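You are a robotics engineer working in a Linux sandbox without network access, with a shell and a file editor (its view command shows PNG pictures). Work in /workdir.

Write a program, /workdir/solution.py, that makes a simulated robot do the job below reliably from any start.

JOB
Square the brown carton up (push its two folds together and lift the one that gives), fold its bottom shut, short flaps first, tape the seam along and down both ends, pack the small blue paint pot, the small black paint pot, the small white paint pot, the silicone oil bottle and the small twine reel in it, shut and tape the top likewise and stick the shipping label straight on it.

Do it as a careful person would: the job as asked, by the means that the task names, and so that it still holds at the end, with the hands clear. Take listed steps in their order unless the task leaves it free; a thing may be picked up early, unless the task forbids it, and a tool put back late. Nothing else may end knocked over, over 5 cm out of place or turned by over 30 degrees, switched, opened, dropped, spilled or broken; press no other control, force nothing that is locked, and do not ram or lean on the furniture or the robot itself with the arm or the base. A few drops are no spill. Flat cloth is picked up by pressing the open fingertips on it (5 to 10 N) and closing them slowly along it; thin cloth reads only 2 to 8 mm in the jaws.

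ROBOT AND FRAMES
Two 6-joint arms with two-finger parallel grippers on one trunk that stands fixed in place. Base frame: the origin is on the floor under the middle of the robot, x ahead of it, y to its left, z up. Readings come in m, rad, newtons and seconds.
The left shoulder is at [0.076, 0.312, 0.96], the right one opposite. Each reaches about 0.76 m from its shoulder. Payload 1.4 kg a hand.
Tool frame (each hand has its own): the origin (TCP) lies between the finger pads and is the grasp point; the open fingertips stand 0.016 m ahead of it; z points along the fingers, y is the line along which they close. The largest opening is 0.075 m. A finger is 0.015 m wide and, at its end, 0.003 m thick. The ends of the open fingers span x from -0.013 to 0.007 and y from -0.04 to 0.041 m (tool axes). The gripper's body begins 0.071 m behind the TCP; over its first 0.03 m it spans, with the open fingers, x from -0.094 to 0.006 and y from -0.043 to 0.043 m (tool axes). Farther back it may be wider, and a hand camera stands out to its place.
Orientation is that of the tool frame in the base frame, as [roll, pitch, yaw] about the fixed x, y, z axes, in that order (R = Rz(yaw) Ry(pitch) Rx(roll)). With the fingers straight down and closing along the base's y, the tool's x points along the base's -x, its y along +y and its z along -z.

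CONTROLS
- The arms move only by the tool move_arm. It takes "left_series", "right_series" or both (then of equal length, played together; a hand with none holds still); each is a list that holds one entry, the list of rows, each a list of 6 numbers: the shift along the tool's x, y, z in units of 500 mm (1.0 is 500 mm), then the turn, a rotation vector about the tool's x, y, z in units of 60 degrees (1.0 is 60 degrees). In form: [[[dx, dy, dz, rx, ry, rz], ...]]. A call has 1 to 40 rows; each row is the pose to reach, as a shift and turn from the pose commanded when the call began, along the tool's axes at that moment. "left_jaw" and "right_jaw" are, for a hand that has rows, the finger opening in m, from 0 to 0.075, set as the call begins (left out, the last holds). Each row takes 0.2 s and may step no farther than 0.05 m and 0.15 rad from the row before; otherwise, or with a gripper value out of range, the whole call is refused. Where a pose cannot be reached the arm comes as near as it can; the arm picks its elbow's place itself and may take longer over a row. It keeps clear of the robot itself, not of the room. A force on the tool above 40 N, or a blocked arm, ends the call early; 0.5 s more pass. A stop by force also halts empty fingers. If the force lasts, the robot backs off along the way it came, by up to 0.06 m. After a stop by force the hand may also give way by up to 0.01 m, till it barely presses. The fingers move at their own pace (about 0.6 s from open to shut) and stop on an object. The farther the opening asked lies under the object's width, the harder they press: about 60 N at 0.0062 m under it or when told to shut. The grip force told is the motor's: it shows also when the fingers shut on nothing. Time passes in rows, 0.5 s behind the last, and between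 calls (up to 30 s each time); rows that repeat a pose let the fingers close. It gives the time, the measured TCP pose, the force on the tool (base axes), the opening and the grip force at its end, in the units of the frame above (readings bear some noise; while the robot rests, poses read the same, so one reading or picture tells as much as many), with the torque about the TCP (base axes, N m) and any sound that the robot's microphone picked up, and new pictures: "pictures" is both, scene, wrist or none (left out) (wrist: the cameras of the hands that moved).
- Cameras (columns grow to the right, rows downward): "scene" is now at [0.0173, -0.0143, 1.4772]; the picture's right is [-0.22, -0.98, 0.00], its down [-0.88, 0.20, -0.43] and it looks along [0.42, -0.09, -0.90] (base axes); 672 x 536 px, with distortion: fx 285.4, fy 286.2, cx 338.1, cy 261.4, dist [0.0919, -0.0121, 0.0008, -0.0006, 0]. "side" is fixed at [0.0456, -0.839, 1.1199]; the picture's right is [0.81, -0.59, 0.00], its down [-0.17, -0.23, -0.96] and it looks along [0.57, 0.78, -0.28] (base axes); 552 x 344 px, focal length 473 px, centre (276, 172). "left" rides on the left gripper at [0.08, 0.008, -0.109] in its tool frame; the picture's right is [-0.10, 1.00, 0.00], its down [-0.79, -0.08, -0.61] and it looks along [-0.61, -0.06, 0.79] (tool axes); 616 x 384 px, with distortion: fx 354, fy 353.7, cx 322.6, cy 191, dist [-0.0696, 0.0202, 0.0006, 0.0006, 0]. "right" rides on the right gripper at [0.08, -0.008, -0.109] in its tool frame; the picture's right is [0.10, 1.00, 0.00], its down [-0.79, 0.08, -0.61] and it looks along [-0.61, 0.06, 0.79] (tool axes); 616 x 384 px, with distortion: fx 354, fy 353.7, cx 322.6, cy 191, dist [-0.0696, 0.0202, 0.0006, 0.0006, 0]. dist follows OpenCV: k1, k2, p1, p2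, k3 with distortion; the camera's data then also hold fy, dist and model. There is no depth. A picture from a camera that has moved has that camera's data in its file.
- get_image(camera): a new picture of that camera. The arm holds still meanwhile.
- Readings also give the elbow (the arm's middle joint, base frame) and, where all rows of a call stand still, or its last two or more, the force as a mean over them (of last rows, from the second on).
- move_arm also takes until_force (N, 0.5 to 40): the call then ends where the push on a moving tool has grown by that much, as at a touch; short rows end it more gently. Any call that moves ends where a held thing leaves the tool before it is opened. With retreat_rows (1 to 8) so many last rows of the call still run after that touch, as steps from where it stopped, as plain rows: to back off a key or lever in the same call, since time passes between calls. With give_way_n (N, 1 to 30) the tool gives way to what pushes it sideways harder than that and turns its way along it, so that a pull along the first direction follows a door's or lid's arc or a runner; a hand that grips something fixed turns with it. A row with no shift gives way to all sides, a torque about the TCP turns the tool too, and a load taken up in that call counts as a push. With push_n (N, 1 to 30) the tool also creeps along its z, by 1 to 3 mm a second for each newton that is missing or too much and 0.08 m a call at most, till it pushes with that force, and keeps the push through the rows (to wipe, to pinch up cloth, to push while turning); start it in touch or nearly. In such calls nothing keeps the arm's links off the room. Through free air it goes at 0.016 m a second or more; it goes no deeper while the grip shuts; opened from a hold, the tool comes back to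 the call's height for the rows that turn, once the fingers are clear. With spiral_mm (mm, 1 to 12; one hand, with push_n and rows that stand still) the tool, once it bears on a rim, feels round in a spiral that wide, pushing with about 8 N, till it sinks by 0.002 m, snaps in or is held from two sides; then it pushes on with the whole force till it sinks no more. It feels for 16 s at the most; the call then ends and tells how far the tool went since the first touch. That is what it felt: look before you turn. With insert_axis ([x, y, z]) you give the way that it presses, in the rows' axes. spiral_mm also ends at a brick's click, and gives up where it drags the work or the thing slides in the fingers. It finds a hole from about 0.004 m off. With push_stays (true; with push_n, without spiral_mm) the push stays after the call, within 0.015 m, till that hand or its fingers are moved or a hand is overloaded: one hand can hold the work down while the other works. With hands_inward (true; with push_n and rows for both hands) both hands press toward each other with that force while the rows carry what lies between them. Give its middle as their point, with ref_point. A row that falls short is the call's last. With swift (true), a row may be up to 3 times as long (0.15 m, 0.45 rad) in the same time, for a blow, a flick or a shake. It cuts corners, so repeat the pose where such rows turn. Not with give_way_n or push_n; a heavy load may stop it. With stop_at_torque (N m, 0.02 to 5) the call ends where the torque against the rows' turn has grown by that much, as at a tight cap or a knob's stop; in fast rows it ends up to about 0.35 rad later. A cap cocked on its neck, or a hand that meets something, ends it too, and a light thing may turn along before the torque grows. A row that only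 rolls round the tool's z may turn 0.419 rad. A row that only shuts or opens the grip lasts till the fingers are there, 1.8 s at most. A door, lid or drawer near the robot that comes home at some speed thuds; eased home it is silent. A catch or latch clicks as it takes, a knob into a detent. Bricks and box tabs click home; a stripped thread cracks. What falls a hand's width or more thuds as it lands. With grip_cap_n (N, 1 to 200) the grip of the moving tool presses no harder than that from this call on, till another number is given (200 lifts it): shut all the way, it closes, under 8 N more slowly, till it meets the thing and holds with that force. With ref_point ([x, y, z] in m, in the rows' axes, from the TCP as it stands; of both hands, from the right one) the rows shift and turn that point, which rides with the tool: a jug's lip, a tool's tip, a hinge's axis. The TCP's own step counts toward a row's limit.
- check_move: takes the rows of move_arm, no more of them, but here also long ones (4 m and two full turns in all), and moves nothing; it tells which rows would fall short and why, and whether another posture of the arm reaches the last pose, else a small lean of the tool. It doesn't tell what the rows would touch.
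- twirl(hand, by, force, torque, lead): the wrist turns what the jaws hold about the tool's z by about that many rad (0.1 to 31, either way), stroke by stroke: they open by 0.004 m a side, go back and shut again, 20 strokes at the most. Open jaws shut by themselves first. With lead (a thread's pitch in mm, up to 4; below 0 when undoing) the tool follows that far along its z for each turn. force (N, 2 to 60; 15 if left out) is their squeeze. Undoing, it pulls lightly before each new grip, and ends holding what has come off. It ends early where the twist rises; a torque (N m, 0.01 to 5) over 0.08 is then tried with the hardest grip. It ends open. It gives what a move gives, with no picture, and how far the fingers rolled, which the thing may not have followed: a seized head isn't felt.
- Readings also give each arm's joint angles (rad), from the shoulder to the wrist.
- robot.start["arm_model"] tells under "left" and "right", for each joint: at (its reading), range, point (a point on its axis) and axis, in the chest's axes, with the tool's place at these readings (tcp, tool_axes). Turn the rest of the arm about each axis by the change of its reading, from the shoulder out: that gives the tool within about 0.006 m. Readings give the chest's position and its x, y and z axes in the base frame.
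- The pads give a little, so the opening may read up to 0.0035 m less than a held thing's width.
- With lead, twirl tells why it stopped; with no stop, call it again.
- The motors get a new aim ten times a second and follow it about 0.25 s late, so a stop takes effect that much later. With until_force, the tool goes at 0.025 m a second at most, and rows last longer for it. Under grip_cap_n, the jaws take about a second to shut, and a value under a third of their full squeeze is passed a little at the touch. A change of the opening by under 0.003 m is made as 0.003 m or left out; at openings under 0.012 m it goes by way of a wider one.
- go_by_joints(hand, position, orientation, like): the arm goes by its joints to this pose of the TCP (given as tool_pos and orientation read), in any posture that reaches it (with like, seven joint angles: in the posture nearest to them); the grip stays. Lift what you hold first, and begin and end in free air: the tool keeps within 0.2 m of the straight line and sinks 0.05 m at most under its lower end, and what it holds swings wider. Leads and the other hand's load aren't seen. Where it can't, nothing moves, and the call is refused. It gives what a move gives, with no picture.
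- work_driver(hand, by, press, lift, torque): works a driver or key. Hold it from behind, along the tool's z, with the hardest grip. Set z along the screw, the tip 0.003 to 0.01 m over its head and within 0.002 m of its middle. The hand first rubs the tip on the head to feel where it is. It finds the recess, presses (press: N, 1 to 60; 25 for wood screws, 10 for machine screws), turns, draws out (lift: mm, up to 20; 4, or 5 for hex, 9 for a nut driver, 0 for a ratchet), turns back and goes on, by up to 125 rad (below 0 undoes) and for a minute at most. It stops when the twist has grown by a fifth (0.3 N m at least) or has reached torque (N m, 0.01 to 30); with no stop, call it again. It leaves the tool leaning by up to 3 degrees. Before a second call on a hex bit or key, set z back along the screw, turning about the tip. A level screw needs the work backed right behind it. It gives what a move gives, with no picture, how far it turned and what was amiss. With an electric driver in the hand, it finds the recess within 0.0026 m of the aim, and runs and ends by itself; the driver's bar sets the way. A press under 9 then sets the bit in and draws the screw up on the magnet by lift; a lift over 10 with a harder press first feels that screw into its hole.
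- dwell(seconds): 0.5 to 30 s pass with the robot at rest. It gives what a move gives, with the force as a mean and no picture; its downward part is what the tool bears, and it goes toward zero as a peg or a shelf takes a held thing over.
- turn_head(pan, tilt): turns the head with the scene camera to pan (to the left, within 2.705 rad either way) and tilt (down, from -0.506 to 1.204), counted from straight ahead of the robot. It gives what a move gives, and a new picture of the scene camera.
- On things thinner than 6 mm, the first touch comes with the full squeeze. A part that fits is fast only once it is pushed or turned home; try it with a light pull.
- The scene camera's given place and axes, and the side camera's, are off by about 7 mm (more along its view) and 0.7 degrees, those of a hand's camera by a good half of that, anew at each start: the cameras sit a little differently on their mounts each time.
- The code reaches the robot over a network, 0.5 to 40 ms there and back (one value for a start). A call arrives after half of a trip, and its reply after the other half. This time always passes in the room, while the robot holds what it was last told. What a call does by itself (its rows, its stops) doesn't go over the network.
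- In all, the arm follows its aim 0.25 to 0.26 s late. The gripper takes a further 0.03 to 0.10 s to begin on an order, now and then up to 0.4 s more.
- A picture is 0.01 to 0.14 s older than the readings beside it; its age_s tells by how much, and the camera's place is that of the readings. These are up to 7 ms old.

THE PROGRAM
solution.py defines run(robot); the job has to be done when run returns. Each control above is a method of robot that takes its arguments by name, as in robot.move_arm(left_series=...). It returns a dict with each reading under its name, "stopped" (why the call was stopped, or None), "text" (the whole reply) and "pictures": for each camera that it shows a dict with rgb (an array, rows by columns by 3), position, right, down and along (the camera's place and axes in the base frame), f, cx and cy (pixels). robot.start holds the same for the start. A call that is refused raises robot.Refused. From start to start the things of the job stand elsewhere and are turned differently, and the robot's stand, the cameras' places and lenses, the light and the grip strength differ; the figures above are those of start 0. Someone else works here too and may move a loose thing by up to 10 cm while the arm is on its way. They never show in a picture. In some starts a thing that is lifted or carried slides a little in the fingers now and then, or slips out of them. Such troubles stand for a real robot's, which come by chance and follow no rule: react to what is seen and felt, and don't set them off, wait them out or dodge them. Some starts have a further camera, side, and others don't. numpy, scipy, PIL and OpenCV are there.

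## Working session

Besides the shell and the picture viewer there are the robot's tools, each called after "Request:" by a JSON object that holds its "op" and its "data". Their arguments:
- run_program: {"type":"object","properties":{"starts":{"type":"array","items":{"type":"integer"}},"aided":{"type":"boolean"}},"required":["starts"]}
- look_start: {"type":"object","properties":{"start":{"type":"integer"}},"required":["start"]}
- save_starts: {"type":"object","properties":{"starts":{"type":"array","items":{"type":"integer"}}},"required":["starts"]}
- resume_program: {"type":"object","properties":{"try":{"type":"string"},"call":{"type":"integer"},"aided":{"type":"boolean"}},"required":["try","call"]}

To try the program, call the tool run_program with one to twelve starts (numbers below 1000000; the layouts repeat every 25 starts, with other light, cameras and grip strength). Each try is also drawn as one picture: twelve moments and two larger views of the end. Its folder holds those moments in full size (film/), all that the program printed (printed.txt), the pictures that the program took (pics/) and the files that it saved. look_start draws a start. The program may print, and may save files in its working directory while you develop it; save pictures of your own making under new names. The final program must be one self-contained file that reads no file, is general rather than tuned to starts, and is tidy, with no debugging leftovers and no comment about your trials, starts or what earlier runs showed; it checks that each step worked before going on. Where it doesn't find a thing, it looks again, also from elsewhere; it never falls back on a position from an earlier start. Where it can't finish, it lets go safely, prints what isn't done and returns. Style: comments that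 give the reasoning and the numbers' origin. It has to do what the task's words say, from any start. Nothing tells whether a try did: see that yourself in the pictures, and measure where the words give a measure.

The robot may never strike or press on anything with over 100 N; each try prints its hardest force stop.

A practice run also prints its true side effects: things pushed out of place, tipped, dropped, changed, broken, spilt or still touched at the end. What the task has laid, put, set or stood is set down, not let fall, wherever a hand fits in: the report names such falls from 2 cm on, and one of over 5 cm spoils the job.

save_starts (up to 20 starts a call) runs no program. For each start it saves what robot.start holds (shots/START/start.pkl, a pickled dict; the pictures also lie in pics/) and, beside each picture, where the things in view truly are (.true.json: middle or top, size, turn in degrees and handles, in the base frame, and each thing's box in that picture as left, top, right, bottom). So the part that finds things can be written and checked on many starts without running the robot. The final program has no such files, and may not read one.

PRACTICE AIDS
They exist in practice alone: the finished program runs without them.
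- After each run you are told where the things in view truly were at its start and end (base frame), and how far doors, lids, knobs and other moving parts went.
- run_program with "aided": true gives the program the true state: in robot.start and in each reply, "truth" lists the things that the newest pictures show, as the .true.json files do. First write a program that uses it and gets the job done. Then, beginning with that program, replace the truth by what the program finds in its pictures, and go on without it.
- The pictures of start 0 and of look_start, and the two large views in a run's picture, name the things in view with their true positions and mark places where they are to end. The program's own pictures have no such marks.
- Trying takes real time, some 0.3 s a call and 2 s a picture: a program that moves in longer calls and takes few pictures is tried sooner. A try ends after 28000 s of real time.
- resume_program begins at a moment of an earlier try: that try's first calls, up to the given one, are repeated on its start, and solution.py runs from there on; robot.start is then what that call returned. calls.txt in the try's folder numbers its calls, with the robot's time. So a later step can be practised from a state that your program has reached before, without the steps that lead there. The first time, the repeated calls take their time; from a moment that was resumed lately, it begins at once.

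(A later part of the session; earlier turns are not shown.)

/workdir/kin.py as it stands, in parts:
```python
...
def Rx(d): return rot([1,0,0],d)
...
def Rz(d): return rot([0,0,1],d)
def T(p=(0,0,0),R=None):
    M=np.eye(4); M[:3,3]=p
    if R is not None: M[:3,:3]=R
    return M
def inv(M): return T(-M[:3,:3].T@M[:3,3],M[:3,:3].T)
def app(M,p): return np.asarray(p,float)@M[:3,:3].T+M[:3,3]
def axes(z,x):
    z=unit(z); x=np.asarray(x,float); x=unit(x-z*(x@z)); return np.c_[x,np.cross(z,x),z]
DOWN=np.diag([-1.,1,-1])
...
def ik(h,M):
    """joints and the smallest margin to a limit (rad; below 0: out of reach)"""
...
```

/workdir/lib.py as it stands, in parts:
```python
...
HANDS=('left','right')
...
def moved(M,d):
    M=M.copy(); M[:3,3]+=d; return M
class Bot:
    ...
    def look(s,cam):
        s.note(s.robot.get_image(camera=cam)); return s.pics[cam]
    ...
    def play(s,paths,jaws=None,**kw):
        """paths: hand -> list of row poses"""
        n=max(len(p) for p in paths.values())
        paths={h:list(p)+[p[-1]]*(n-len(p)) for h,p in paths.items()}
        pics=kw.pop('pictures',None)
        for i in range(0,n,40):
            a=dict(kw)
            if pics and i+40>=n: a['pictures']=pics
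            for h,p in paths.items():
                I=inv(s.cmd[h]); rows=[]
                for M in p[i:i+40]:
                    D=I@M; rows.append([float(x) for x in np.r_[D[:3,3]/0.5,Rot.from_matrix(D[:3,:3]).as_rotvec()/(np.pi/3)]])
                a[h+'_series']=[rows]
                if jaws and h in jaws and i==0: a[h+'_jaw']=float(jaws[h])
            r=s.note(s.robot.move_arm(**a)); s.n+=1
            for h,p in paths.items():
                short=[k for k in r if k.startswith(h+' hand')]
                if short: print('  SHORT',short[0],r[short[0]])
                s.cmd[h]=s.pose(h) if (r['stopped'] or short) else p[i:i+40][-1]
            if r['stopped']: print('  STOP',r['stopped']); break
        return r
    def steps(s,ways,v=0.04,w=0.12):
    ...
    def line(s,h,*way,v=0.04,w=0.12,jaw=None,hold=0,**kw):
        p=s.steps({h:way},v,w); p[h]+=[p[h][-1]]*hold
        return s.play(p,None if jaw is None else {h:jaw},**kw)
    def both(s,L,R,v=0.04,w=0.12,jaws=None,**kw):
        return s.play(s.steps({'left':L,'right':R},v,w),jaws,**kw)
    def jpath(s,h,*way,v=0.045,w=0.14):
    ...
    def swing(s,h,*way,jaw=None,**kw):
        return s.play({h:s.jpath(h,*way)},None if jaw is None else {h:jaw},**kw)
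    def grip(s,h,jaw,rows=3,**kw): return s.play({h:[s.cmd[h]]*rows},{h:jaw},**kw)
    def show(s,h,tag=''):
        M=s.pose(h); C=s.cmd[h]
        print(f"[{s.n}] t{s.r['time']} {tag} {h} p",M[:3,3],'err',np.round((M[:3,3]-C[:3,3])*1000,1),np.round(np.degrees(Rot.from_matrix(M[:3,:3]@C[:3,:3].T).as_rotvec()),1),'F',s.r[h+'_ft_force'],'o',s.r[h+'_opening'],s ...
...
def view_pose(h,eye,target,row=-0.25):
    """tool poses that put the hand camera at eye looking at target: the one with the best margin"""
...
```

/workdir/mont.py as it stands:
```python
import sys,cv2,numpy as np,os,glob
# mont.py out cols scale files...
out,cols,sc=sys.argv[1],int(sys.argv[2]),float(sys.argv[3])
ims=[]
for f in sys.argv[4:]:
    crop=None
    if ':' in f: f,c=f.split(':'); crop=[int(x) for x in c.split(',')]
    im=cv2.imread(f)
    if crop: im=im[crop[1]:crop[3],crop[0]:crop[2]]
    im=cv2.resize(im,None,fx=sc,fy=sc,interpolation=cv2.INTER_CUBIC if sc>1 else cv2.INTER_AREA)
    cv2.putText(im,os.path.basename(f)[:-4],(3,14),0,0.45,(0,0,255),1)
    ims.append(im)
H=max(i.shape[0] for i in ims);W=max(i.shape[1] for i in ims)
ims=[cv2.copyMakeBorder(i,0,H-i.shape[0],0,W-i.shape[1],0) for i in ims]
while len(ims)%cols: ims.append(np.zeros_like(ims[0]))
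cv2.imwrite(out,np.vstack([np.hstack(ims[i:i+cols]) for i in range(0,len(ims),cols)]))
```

View /workdir/v/m.png

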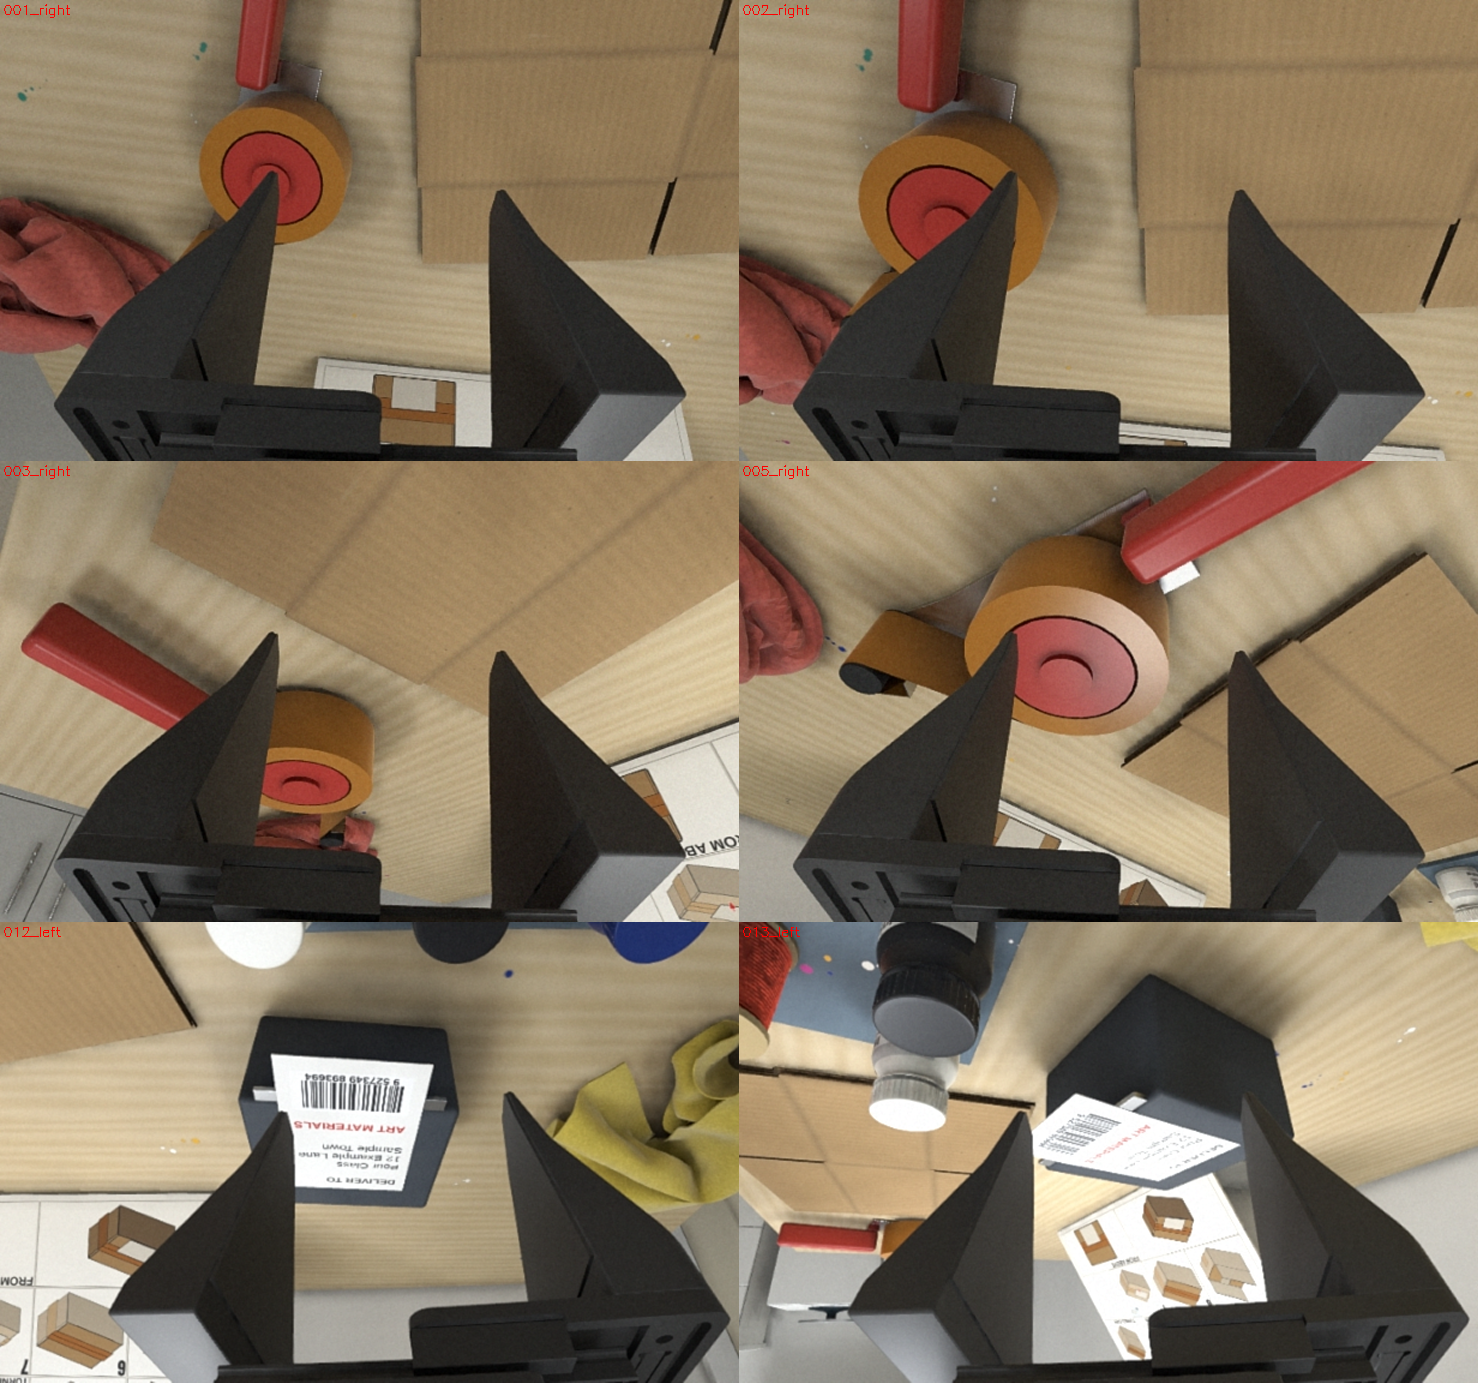

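```bash
cd /workdir; sed -i 's/^ims=\[\]/ims=[]\nif os.path.exists(out): os.remove(out)/' mont.py; P=runs/004_start6/pics; python3 mont.py v/m.png 2 1.1 $P/002_right.png $(ls $P/*_left.png | tail -3)
```

```text
(no output)
```

View /workdir/v/m.png

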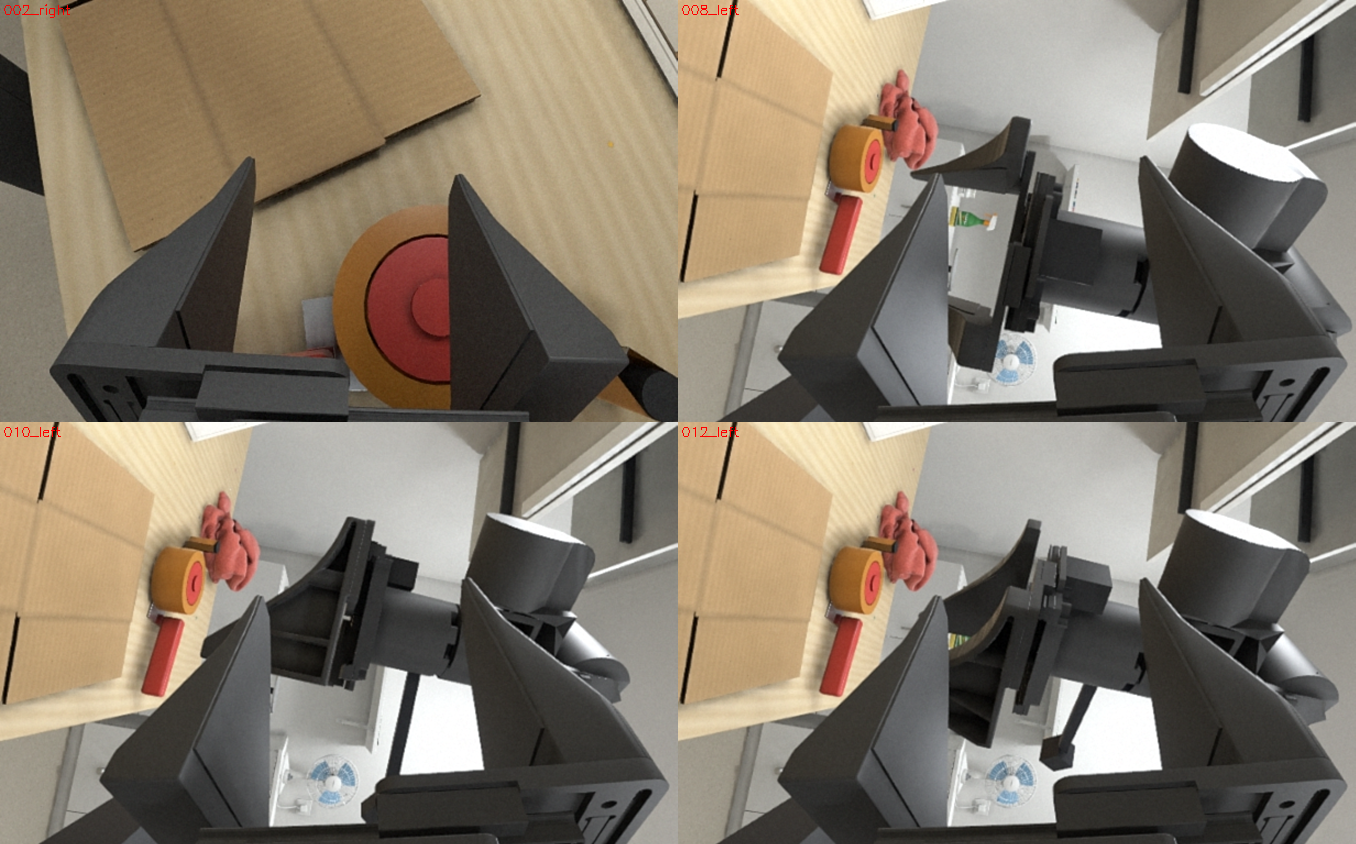

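```bash
cd /workdir; cat > vis.py <<'E'
import numpy as np, cv2, json
from kin import *
def load(f):
    d=json.load(open(f.replace('.png','.json'))); d['rgb']=cv2.imread(f)[:,:,::-1].copy(); return d
def cam_pose(c):
    R=np.c_[c['right'],c['down'],c['along']]; U,_,V=np.linalg.svd(R); return T(c['position'],U@V)
def project(c,P,M=None):
    q=app(inv(cam_pose(c) if M is None else M),P); z=np.maximum(q[...,2],1e-4); x=q[...,0]/z; y=q[...,1]/z
    k1,k2,p1,p2,_=c.get('dist',[0]*5); r=np.minimum(x*x+y*y,4); k=1+k1*r+k2*r*r
    return np.stack([c['cx']+c['f']*(x*k+2*p1*x*y+p2*(r+2*x*x)),c['cy']+c.get('fy',c['f'])*(y*k+p1*(r+2*y*y)+2*p2*x*y)],-1)
def ray(c,uv,M=None):
    K=np.array([[c['f'],0,c['cx']],[0,c.get('fy',c['f']),c['cy']],[0,0,1]])
    uv=np.asarray(uv,float); n=cv2.undistortPoints(uv.reshape(-1,1,2),K,np.array(c.get('dist',[0.]*5),float)).reshape(uv.shape)
    return np.concatenate([n,np.ones(n.shape[:-1]+(1,))],-1)@(cam_pose(c) if M is None else M)[:3,:3].T
def on_plane(c,uv,z,M=None):
    d=ray(c,uv,M); p=(cam_pose(c) if M is None else M)[:3,3]; return p+d*((z-p[2])/d[...,2:3])
def rectify(c,F,xr,yr,res,M=None):
    """picture of the plane z=0 of frame F: rows run along -x, columns along -y"""
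    X,Y=np.meshgrid(np.arange(xr[1],xr[0],-res),np.arange(yr[1],yr[0],-res),indexing='ij')
    uv=project(c,app(F,np.stack([X,Y,0*X],-1)),M).astype(np.float32)
    return cv2.remap(c['rgb'],uv[...,0],uv[...,1],cv2.INTER_CUBIC)
def grid(im,xr,yr,res,step=0.02):
    im=im[:,:,::-1].copy(); o=im.copy()
    for x in np.arange(np.ceil(xr[0]/step)*step,xr[1],step):
        r=int(round((xr[1]-x)/res)); cv2.line(o,(0,r),(im.shape[1],r),(255,255,255),1); cv2.putText(im,'%d'%round(x*1000),(0,r-2),0,0.35,(255,0,0),1)
    for y in np.arange(np.ceil(yr[0]/step)*step,yr[1],step):
        r=int(round((yr[1]-y)/res)); cv2.line(o,(r,0),(r,im.shape[0]),(255,255,255),1); cv2.putText(im,'%d'%round(y*1000),(r+1,10),0,0.35,(255,0,0),1)
    return cv2.addWeighted(im,0.75,o,0.25,0)
E
python3 - <<'E'
from vis import *
P='runs/003_start6/pics/'
xr=(0.24,0.62);yr=(-0.56,-0.36)
cv2.imwrite('v/m.png',np.hstack([grid(rectify(load(P+f),T([0,0,0.794]),xr,yr,0.0005),xr,yr,0.0005) for f in ('011_scene.png','005_right.png','001_right.png')]))
E
```

```text
(no output)
```

View /workdir/v/m.png

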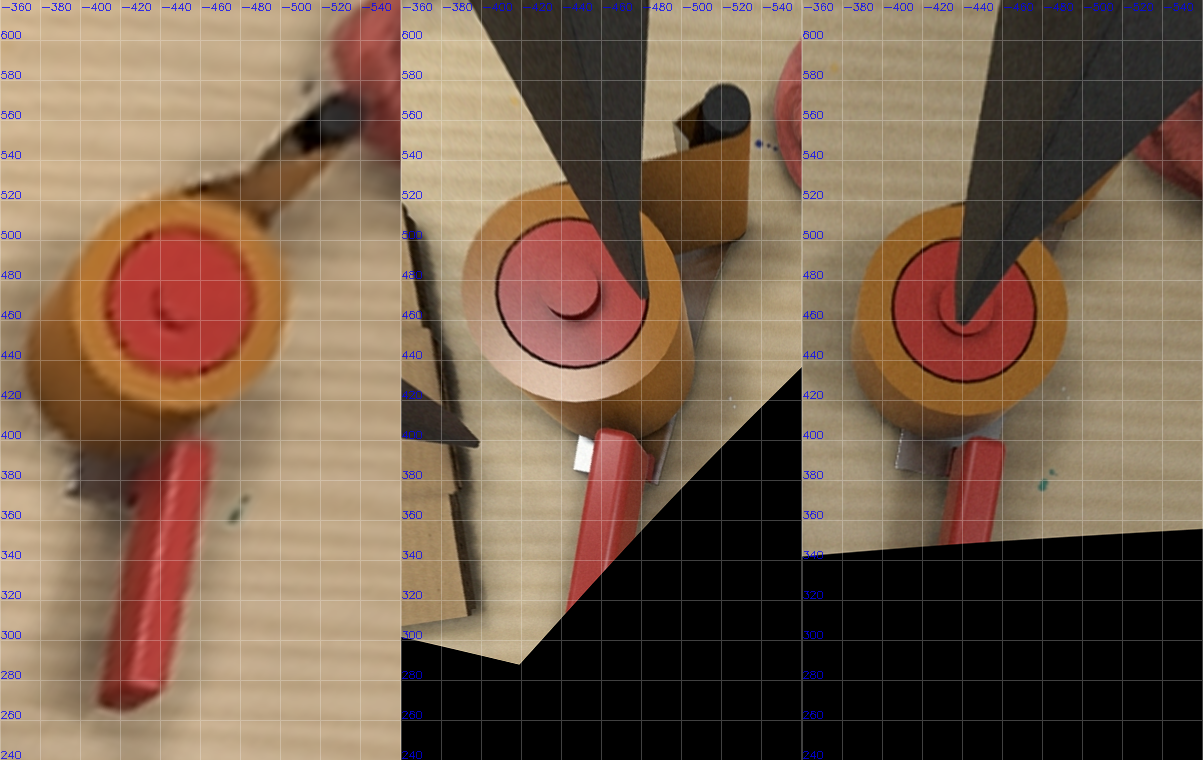

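```bash
cd /workdir; cat > solution.py <<'E'
import sys; sys.path.insert(0,'/workdir')
from lib import *
def run(robot):
    b=Bot(robot)
    R=Rz(-12)@DOWN
    g=np.array([0.338,-0.452,0.766])+Rz(-12)@[0.03,0,0]
    b.swing('right',T(g+[0,0,0.1],R),pictures='wrist'); b.show('right')
    b.line('right',T(g,R),pictures='wrist',v=0.02); b.show('right')
    b.grip('right',0.0,pictures='wrist'); b.show('right')
    b.line('right',T(g+[0,0,0.15],R),pictures='both',v=0.02); b.show('right');print(b.truth.get('red tape gun'))
    G=T([0.30,-0.20,0.86],Rz(70)@DOWN); print(ik('right',G))
    b.swing('right',moved(G,[0,0,0.06]),G,pictures='scene'); b.show('right');print(b.truth.get('red tape gun'))
    Gg=G@T(R=DOWN)
    tip=app(Gg,[0.19,-0.03,0]); print(tip)
    for d in ([0,0,0.2],[0.0,0.12,0.13],[-0.13,0.08,0.1],[0.10,0.10,0.12],[0.0,0.19,0.05]):
        v=view_pose('left',tip+d,tip,-0.2)
        if v is None: print('no',d); continue
        print(d,v[2],v[1][:3,3])
        if v[2]<0.84: continue
        b.swing('left',moved(b.cmd['left'],[0,0.02,0.02]),v[1],pictures='wrist')
    b.swing('left',T([0.25,0.45,0.98],DOWN))
    G=T([0.36,-0.15,0.98],axes([1,0.2,0],[0,-1,1])); print(ik('right',G))
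    b.swing('right',G,pictures='both'); b.show('right');print(b.truth.get('red tape gun'))
    b.look('side')
E
```

```text
(no output)
```

Request:
{"op": "run_program", "data": {"starts": [6], "aided": true}}

```text
start 6: the program ran to its end; ended at 31 s after 13 calls; force stops 0; side effects: pk gun is still touched; picture: runs/005_start6/film.png
truly, at the start (base frame, m): brown carton middle [0.406, -0.089, 0.742], turned -84.0 degrees; small blue paint pot middle [0.435, 0.258, 0.776], turned -99.0 degrees; brown carton inside top [0.362, -0.094, 0.821], turned -84.0 degrees; small black paint pot middle [0.433, 0.18, 0.776], turned -91.0 degrees; small white paint pot middle [0.431, 0.102, 0.776], turned -83.0 degrees; silicone oil bottle middle [0.354, 0.226, 0.783], turned -91.0 degrees; small twine reel middle [0.352, 0.136, 0.772], turned 89.0 degrees; shipping label middle [0.549, 0.126, 0.815], turned -98.0 degrees; brown carton left bottom flap middle [0.317, -0.071, 0.748], turned to 0.0 degrees (shut 90.0, open 0.0); brown carton front bottom flap middle [0.316, -0.099, 0.742], turned to 0.0 degrees (shut 90.0, open 0.0); brown carton left wall middle [0.403, -0.061, 0.748], turned to 2.0 degrees (shut 90.0, open 0.0); brown carton back bottom flap middle [0.334, -0.253, 0.751], turned to 0.0 degrees (shut 90.0, open 0.0); brown carton left top flap middle [0.488, -0.052, 0.748], turned to 0.0 degrees (shut 90.0, open 0.0); brown carton right bottom flap middle [0.341, -0.28, 0.744], turned to -0.0 degrees (shut 90.0, open 0.0); brown carton back wall middle [0.423, -0.243, 0.751], turned to 178.0 degrees (shut 90.0, open 0.0); brown carton front top flap middle [0.495, -0.079, 0.742], turned to 0.0 degrees (shut 90.0, open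 0.0)
truly, at the end (base frame, m): small blue paint pot middle [0.435, 0.258, 0.776], turned -99.0 degrees; brown carton inside top [0.362, -0.094, 0.821], turned -84.0 degrees; small black paint pot middle [0.433, 0.18, 0.776], turned -91.0 degrees; small white paint pot middle [0.431, 0.102, 0.776], turned -83.0 degrees; silicone oil bottle middle [0.354, 0.226, 0.783], turned -91.0 degrees; small twine reel middle [0.352, 0.136, 0.772], turned 89.0 degrees; shipping label middle [0.549, 0.126, 0.815], turned -98.0 degrees; red tape gun middle [0.331, -0.133, 0.849], turned 114.0 degrees; brown carton back bottom flap middle [0.334, -0.253, 0.751], turned to 0.0 degrees (shut 90.0, open 0.0); brown carton front bottom flap middle [0.316, -0.099, 0.742], turned to -0.0 degrees (shut 90.0, open 0.0); brown carton back wall middle [0.423, -0.243, 0.751], turned to 178.0 degrees (shut 90.0, open 0.0); brown carton left bottom flap middle [0.317, -0.071, 0.748], turned to 0.4 degrees (shut 90.0, open 0.0); brown carton left wall middle [0.403, -0.061, 0.748], turned to 2.0 degrees (shut 90.0, open 0.0); brown carton right bottom flap middle [0.341, -0.28, 0.744], turned to -0.0 degrees (shut 90.0, open 0.0); brown carton right wall middle [0.427, -0.27, 0.744], turned to 2.0 degrees (shut 90.0, open 0.0); brown carton back top flap middle [0.513, -0.233, 0.751], turned to 0.0 degrees (shut 90.0, open 0.0)
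truly, parts that move: brown carton left bottom flap turns from 90 (shut) to 0 (open) degrees: 0 at the start, 0 to 0.4 on the way, 0.4 at the end; brown carton front bottom flap turns from 90 (shut) to 0 (open) degrees: 0 at the start, 0 to 0 on the way, -0 at the end; brown carton left wall turns from 90 (shut) to 0 (open) degrees: 2 at the start, 2 to 2 on the way, 2 at the end; brown carton back bottom flap turns from 90 (shut) to 0 (open) degrees: 0 at the start, 0 to 0 on the way, 0 at the end; brown carton left top flap turns from 90 (shut) to 0 (open) degrees: 0 at the start, 0 to 0 on the way, 0 at the end; brown carton right bottom flap turns from 90 (shut) to 0 (open) degrees: -0 at the start, -0 to -0 on the way, -0 at the end; brown carton back wall turns from 90 (shut) to 0 (open) degrees: 178 at the start, 178 to 178 on the way, 178 at the end; brown carton front top flap turns from 90 (shut) to 0 (open) degrees: 0 at the start, 0 to 0 on the way, 0 at the end
[1] t2.8  right p [ 0.369 -0.459  0.872] err [ 2.  -0.3  5.6] [-0.6 -0.4 -0. ] F [0.4, -1.1, 0.2] o 0.0749 0.0 
[2] t4.5  right p [ 0.37  -0.46   0.771] err [ 3.1 -1.6  5.2] [-0.6 -0.4 -0. ] F [1.2, -0.2, 0.2] o 0.0749 0.0 
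[3] t6.0  right p [ 0.369 -0.458  0.77 ] err [ 1.8 -0.1  4.5] [-0.1 -0.3 -0. ] F [-0.6, -0.1, 3.5] o 0.0218 57.3 
[4] t8.2  right p [ 0.358 -0.452  0.899] err [ -9.1   6.  -17.1] [ 1.6  3.3 -0. ] F [-1.0, 1.2, -4.8] o 0.0218 57.6 
{'name': 'red tape gun', 'centre': [0.421, -0.451, 0.893], 'size': [0.307, 0.125, 0.058], 'yaw': -14.0, 'tilt': 5, 'foot_top_z': [0.851, 0.935], 'handles': [[0.326, -0.446, 0.9]]}
(array([ 0.506,  0.188,  2.116,  0.838,  1.571, -0.716]), np.float64(0.6982410678992144))
[5] t11.4  right p [ 0.296 -0.205  0.859] err [-3.9 -4.9 -1.3] [-1.   1.2 -0.7] F [0.0, -0.7, -3.3] o 0.0218 56.8 
{'name': 'red tape gun', 'centre': [0.305, -0.143, 0.855], 'size': [0.307, 0.125, 0.058], 'yaw': 67.0, 'tilt': 5, 'foot_top_z': [0.812, 0.897], 'handles': [[0.285, -0.236, 0.862]]}
[ 0.393 -0.032  0.86 ]
[0, 0, 0.2] 0.9105752252971293 [ 0.372 -0.043  0.927]
  SHORT left hand out of reach, approached as far as the arm can row 19 (row 19: the arm would meet the other arm; short by 0.036 m and 0.122 rad)
[0.0, 0.12, 0.13] 0.8871490272230803 [ 0.397 -0.019  0.908]
  SHORT left hand out of reach, approached as far as the arm can row 9 (row 9: the arm would meet the other arm; short by 0.005 m and 0.052 rad)
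[-0.13, 0.08, 0.1] 0.8805757250297009 [ 0.372 -0.011  0.906]
  SHORT left hand out of reach, approached as far as the arm can row 4 (row 4: the arm would meet the other arm; short by 0.005 m and 0.14 rad)
[0.1, 0.1, 0.12] 0.8916845369457455 [ 0.407 -0.01   0.911]
[0.0, 0.19, 0.05] 0.8662585592539691 [0.404 0.024 0.896]
(array([ 0.844,  0.423,  2.978, -1.83 ,  2.218, -2.366]), np.float64(-0.30699904008457457))
  UNREACHABLE right [ 0.36 -0.15  0.98] [ 0.844  0.423  2.978 -1.83   2.218 -2.366] -0.30699904008457457
[12] t31.4  right p [ 0.358 -0.161  0.894] err [ -2.5  -1.8 -20.7] [-4.3  4.2  0.8] F [1.9, 0.4, -4.0] o 0.0218 56.6 
{'name': 'red tape gun', 'centre': [0.331, -0.133, 0.849], 'size': [0.307, 0.125, 0.058], 'yaw': 114.0, 'tilt': 72, 'foot_top_z': [0.701, 0.997], 'handles': [[0.363, -0.189, 0.919]]}
```

```bash
cd /workdir; P=runs/005_start6/pics; ls $P | grep png | tr '\n' ' '; python3 mont.py v/m.png 2 1.15 $(ls $P/*_right.png | sed -n '2p;5p') $(ls $P/*_left.png | tail -4)
```

```text
000_left.png 000_right.png 000_scene.png 000_side.png 001_right.png 002_right.png 003_right.png 005_right.png 005_scene.png 006_scene.png 007_left.png 008_left.png 010_left.png 011_left.png 012_left.png 015_right.png 015_scene.png 016_side.png 
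```

View /workdir/v/m.png

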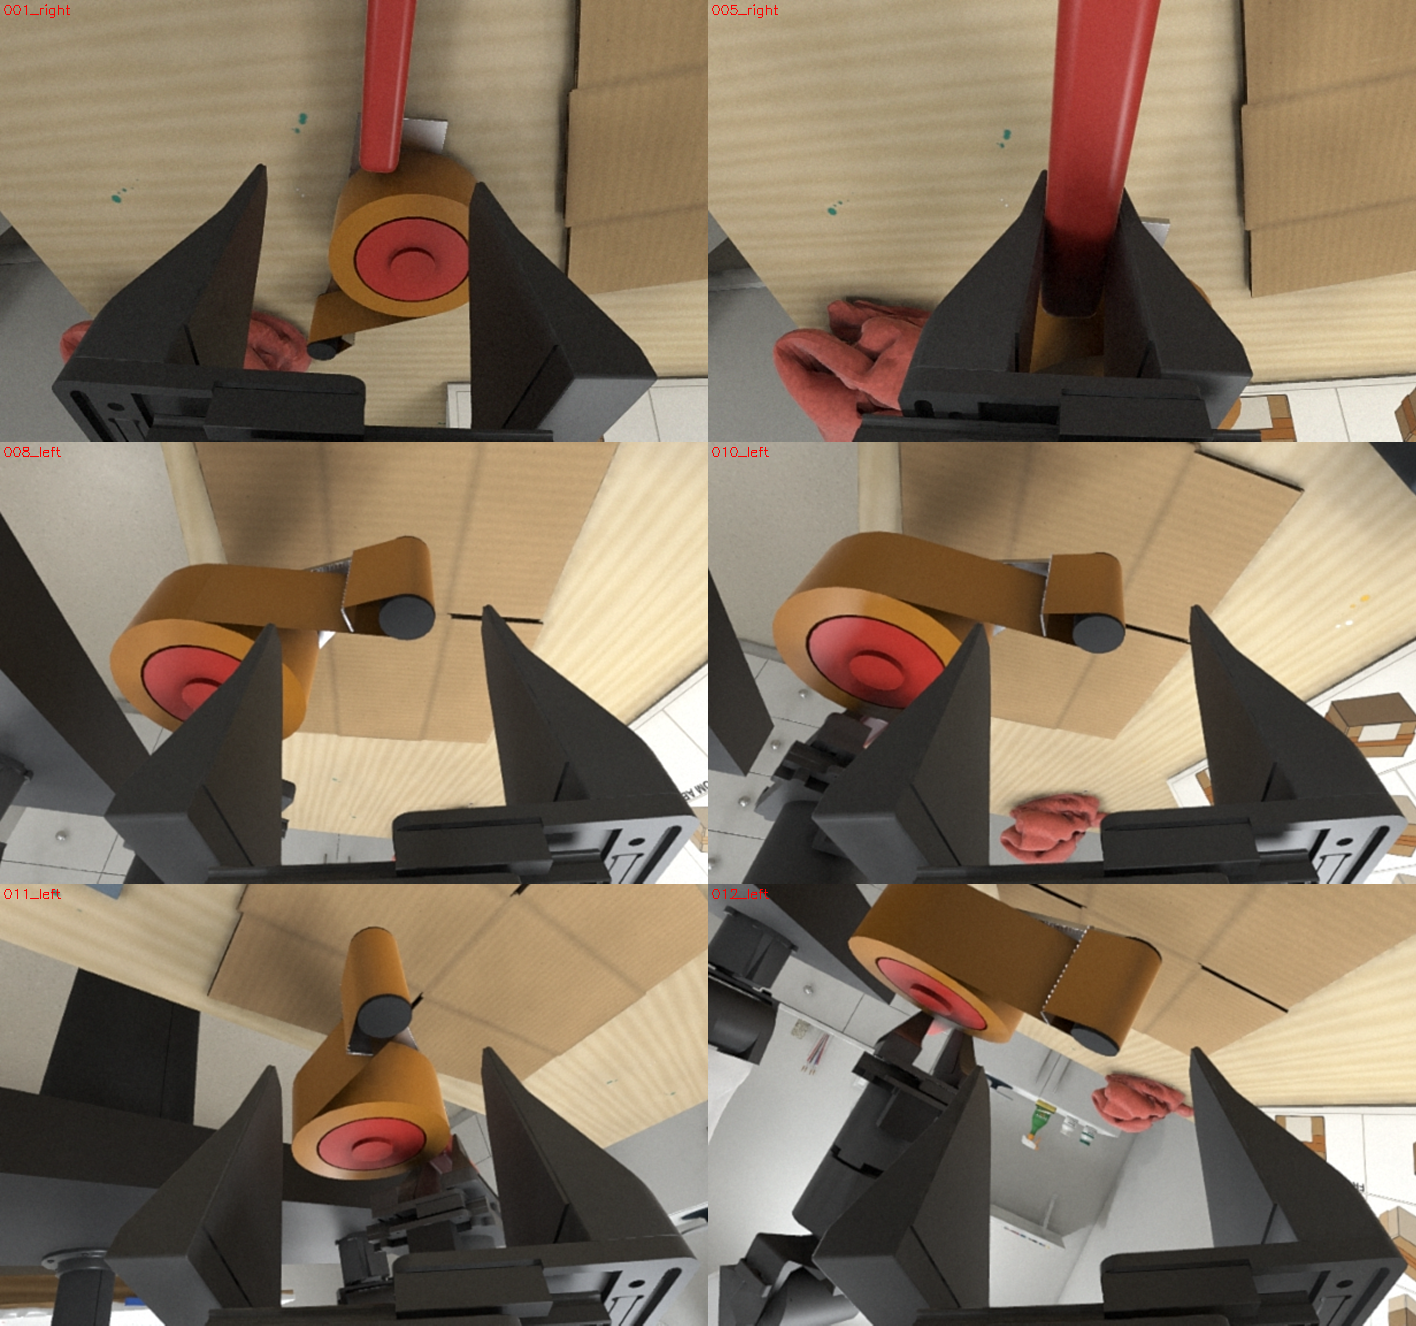

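```bash
cd /workdir; python3 - <<'E'
s=open('lib.py').read()
s=s.replace("""            if r['stopped']: print('  STOP',r['stopped']); break
""","""            with open('log.pkl','ab') as f: pickle.dump(dict(n=s.n,cmd={h:s.cmd[h].copy() for h in HANDS},r={k:v for k,v in r.items() if k!='pictures'},moved=list(paths)),f)
            if r['stopped']: print('  STOP',r['stopped']); break
""")
s+='''
def carton(b,cam='scene'):
    if cam: b.truth={}; b.look(cam)
    t=b.truth; c=t.get('brown carton',{})
    print('   carton',c.get('centre'),c.get('yaw'),c.get('tilt'),' '.join(f"{''.join(w[0] for w in n.split()[2:])}={v['now']}" for n,v in sorted(t.items(),key=lambda x:x[0].split()[::-1]) if 'now' in v))
'''
open('lib.py','w').write(s)
E
cat > solution.py <<'E'
import sys; sys.path.insert(0,'/workdir')
from lib import *
def run(robot):
    b=Bot(robot)
    K=T([0.406,-0.089,0.74],Rz(6))
    RL=Rx(-28)@DOWN; RR=Rx(28)@DOWN
    def tip(p,R): return K@T(p,R)@T([0.003,0,-0.016])
    b.play({'left':b.jpath('left',tip([0,0.125,0.14],RL)),'right':b.jpath('right',tip([0,-0.28,0.14],RR))},{'left':0,'right':0})
    b.both([tip([0,0.125,0.0],RL)],[tip([0,-0.28,0.0],RR)],v=0.02);b.show('left');b.show('right')
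    b.both([tip([0,0.125,-0.01],RL)],[tip([0,-0.28,-0.008],RR)],v=0.02,pictures='wrist');b.show('left');b.show('right')
    b.both([tip([0,0.09,-0.01],RL)],[tip([0,-0.235,-0.006],RR)],v=0.01);b.show('left');b.show('right');carton(b)
    b.look('side')
    for a in (10,25,45,70,90,105):
        y=-0.105-0.155*np.cos(np.radians(a))+0.022; z=0.155*np.sin(np.radians(a))-0.015*a/45
        b.both([tip([0,0.09,-0.01],RL)],[tip([0,y,z],Rx(28+a/4)@DOWN)],v=0.015);b.show('left');b.show('right');carton(b)
    b.look('side')
    b.line('right',moved(b.cmd['right'],[0,-0.05,0]),v=0.01);b.show('right');carton(b)
    b.line('right',moved(b.cmd['right'],[0,-0.05,0.05]),v=0.01);b.show('right');carton(b)
    robot.dwell(seconds=10); carton(b)
E
```

```text
(no output)
```

Request:
{"op": "run_program", "data": {"starts": [6], "aided": true}}

```text
start 6: the program ran to its end; ended at 30 s after 25 calls; force stops 0; side effects: pk carton left is still touched; pk white is still touched; picture: runs/006_start6/film.png
truly, at the start (base frame, m): brown carton middle [0.406, -0.089, 0.742], turned -84.0 degrees; small blue paint pot middle [0.435, 0.258, 0.776], turned -99.0 degrees; brown carton inside top [0.362, -0.094, 0.821], turned -84.0 degrees; small black paint pot middle [0.433, 0.18, 0.776], turned -91.0 degrees; small white paint pot middle [0.431, 0.102, 0.776], turned -83.0 degrees; silicone oil bottle middle [0.354, 0.226, 0.783], turned -91.0 degrees; small twine reel middle [0.352, 0.136, 0.772], turned 89.0 degrees; shipping label middle [0.549, 0.126, 0.815], turned -98.0 degrees; brown carton left bottom flap middle [0.317, -0.071, 0.748], turned to 0.0 degrees (shut 90.0, open 0.0); brown carton front bottom flap middle [0.316, -0.099, 0.742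], turned to 0.0 degrees (shut 90.0, open 0.0); brown carton left wall middle [0.403, -0.061, 0.748], turned to 2.0 degrees (shut 90.0, open 0.0); brown carton back bottom flap middle [0.334, -0.253, 0.751], turned to 0.0 degrees (shut 90.0, open 0.0); brown carton left top flap middle [0.488, -0.052, 0.748], turned to 0.0 degrees (shut 90.0, open 0.0); brown carton right bottom flap middle [0.341, -0.28, 0.744], turned to -0.0 degrees (shut 90.0, open 0.0); brown carton back wall middle [0.423, -0.243, 0.751], turned to 178.0 degrees (shut 90.0, open 0.0); brown carton front top flap middle [0.495, -0.079, 0.742], turned to 0.0 degrees (shut 90.0, open 0.0)
truly, at the end (base frame, m): brown carton middle [0.404, -0.068, 0.742], turned -85.0 degrees; small blue paint pot middle [0.435, 0.258, 0.776], turned -99.0 degrees; brown carton inside top [0.359, -0.072, 0.821], turned -85.0 degrees; small black paint pot middle [0.433, 0.18, 0.776], turned -91.0 degrees; small white paint pot middle [0.433, 0.087, 0.779], turned -89.0 degrees; silicone oil bottle middle [0.354, 0.227, 0.783], turned -91.0 degrees; small twine reel middle [0.352, 0.137, 0.772], turned 89.0 degrees; shipping label middle [0.549, 0.126, 0.815], turned -98.0 degrees; brown carton left wall middle [0.401, -0.04, 0.748], turned to 2.0 degrees (shut 90.0, open 0.0); brown carton left top flap middle [0.487, -0.033, 0.748], turned to 0.0 degrees (shut 90.0, open 0.0); brown carton front top flap middle [0.493, -0.061, 0.742], turned to 0.0 degrees (shut 90.0, open 0.0); brown carton left bottom flap middle [0.315, -0.048, 0.748], turned to 0.0 degrees (shut 90.0, open 0.0); brown carton front bottom flap middle [0.314, -0.075, 0.742], turned to 0.0 degrees (shut 90.0, open 0.0); brown carton back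 wall middle [0.416, -0.222, 0.751], turned to 178.0 degrees (shut 90.0, open 0.0); brown carton right wall middle [0.419, -0.25, 0.744], turned to 2.0 degrees (shut 90.0, open 0.0); brown carton back bottom flap middle [0.327, -0.23, 0.751], turned to 0.0 degrees (shut 90.0, open 0.0)
truly, parts that move: brown carton left bottom flap turns from 90 (shut) to 0 (open) degrees: 0 at the start, 0 to 0 on the way, 0 at the end; brown carton front bottom flap turns from 90 (shut) to 0 (open) degrees: 0 at the start, 0 to 0 on the way, 0 at the end; brown carton left wall turns from 90 (shut) to 0 (open) degrees: 2 at the start, 2 to 2 on the way, 2 at the end; brown carton back bottom flap turns from 90 (shut) to 0 (open) degrees: 0 at the start, 0 to 0 on the way, 0 at the end; brown carton left top flap turns from 90 (shut) to 0 (open) degrees: 0 at the start, 0 to 0 on the way, 0 at the end; brown carton right bottom flap turns from 90 (shut) to 0 (open) degrees: -0 at the start, -0 to -0 on the way, -0 at the end; brown carton back wall turns from 90 (shut) to 0 (open) degrees: 178 at the start, 178 to 178 on the way, 178 at the end; brown carton front top flap turns from 90 (shut) to 0 (open) degrees: 0 at the start, 0 to 0 on the way, 0 at the end
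2.0 rw=2.0
[5] t8.3  left p [ 0.411 -0.001  0.766] err [17.9 -9.1 22.3] [-2.1 -4.2  0.4] F [-0.6, -0.2, 4.9] o 0.0 43.1 
[5] t8.3  right p [ 0.425 -0.335  0.768] err [-3.3 -3.6 -9. ] [-0.9  0.8 -0.2] F [0.3, -0.5, -1.2] o 0.0 43.4 
   carton [0.404, -0.069, 0.742] -85.0 0 fbf=0.0 lbf=0.0 rbf=-0.0 ftf=0.0 ltf=0.0 bw=178.0 lw=2.0 rw=2.0
[6] t9.5  left p [ 0.411 -0.001  0.766] err [17.8 -9.1 22.2] [-2.1 -4.2  0.4] F [0.2, -0.2, 3.5] o 0.0 43.7 
[6] t9.5  right p [ 0.423 -0.322  0.802] err [-4.5 -1.2 -8.8] [-0.3  1.1 -0.5] F [-1.0, -1.1, -1.1] o 0.0 43.3 
   carton [0.404, -0.068, 0.742] -85.0 0 fbf=0.0 lbf=0.0 rbf=-0.0 ftf=0.0 ltf=0.0 bw=178.0 lw=2.0 rw=2.0
[7] t10.9  left p [ 0.41  -0.002  0.766] err [17.7 -9.2 22.2] [-2.1 -4.2  0.3] F [0.3, 0.1, 3.7] o 0.0 44.2 
[7] t10.9  right p [ 0.422 -0.294  0.839] err [-2.2 -3.2 -8.1] [-0.1  0.7  0.2] F [-0.1, -0.8, -0.8] o 0.0 43.4 
   carton [0.404, -0.068, 0.742] -85.0 0 fbf=0.0 lbf=0.0 rbf=-0.0 ftf=0.0 ltf=0.0 bw=178.0 lw=2.0 rw=2.0
[8] t12.4  left p [ 0.41  -0.002  0.766] err [17.7 -9.2 22.1] [-2.2 -4.2  0.3] F [-0.1, 0.1, 4.1] o 0.0 44.0 
[8] t12.4  right p [ 0.418 -0.238  0.868] err [-0.8 -2.1 -5.4] [-0.4  0.6  0.1] F [0.3, -0.4, 0.0] o 0.0 43.2 
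   carton [0.404, -0.068, 0.742] -85.0 0 bbf=0.0 fbf=0.0 lbf=0.0 ftf=0.0 ltf=0.0 bw=178.0 lw=2.0 rw=2.0
[9] t13.8  left p [ 0.41  -0.002  0.766] err [17.6 -9.2 22. ] [-2.2 -4.2  0.3] F [0.1, -0.2, 4.0] o 0.0 42.9 
[9] t13.8  right p [ 0.413 -0.186  0.87 ] err [-0.1 -2.2 -5.3] [-0.8  0.4  0.1] F [1.9, 0.1, 0.1] o 0.0 43.2 
   carton [0.404, -0.068, 0.742] -85.0 0 bbf=0.0 fbf=0.0 lbf=0.0 ftf=0.0 ltf=0.0 bw=178.0 lw=2.0 rw=2.0
[10] t14.9  left p [ 0.41  -0.002  0.766] err [17.6 -9.2 21.9] [-2.2 -4.2  0.3] F [0.2, -0.2, 4.7] o 0.0 43.3 
[10] t14.9  right p [ 0.411 -0.148  0.861] err [ 1.8 -2.9 -3. ] [-0.6 -0.3  0.2] F [1.6, -1.1, 0.2] o 0.0 43.7 
   carton [0.404, -0.068, 0.742] -85.0 0 bbf=0.0 fbf=0.0 lbf=0.0 ftf=0.0 ltf=0.0 bw=178.0 lw=2.0 rw=2.0
[11] t16.8  right p [ 0.408 -0.192  0.866] err [-0.6  2.5  1.4] [-0.1 -0.2  0.1] F [-3.0, 0.9, -0.3] o 0.0 43.8 
   carton [0.404, -0.068, 0.742] -85.0 0 bbf=0.0 fbf=0.0 lbf=0.0 ftf=0.0 ltf=0.0 bw=178.0 lw=2.0 rw=2.0
[12] t18.9  right p [ 0.408 -0.241  0.912] err [-1.   3.6 -2.2] [0.3 0.4 0.1] F [-1.1, 1.1, 0.1] o 0.0 43.1 
   carton [0.404, -0.068, 0.742] -85.0 0 bbf=0.0 fbf=0.0 lbf=0.0 ftf=0.0 ltf=0.0 bw=178.0 lw=2.0 rw=2.0
   carton [0.404, -0.068, 0.742] -85.0 0 bbf=0.0 fbf=0.0 lbf=0.0 ftf=0.0 ltf=0.0 bw=178.0 lw=2.0 rw=2.0
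```

```bash
cd /workdir; python3 - <<'E'
from vis import *
P='runs/004_start6/pics/'
xr=(-0.04,0.30);yr=(-0.13,0.13)
ims=[]
# plane frames: x up, y left as seen from +Y
for f,y in (('010_left.png',-0.04),('010_left.png',-0.08),('008_left.png',-0.036)):
    F=T([0.36,y,0.96],axes([0,1,0],[0,0,1]))
    ims.append(grid(rectify(load(P+f),F,xr,yr,0.0005),xr,yr,0.0005))
cv2.imwrite('v/m.png',np.hstack(ims))
E
```

```text
(no output)
```

View /workdir/v/m.png

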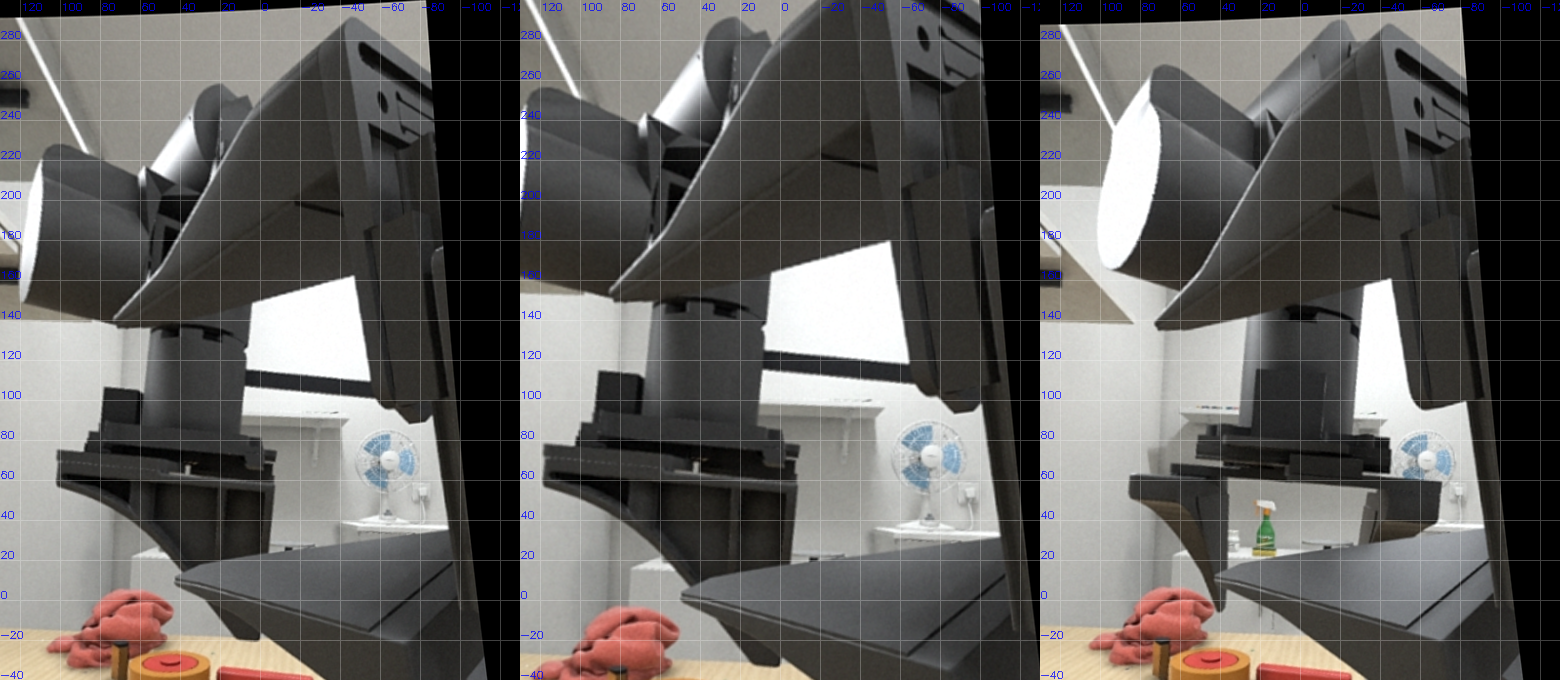

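```bash
cd /workdir; python3 - <<'E'
from vis import *
xr=(0.15,0.95);yr=(-0.7,0.45)
ims=[]
for s in range(25):
    im=rectify(load(f'shots/{s}/pics/000_scene.png'),T([0,0,0.745]),xr,yr,0.0036)[:,:,::-1].copy()
    for x in (0.3,0.5,0.7):
        for y in (-0.6,-0.3,0,0.3):
            cv2.drawMarker(im,(int((yr[1]-y)/0.0036),int((xr[1]-x)/0.0036)),(0,255,0),0,5)
    cv2.putText(im,str(s),(5,20),0,0.6,(0,0,255),2); ims.append(im)
cv2.imwrite('v/m.png',np.vstack([np.hstack(ims[i*5:i*5+5]) for i in range(5)]))
E
```

```text
(no output)
```

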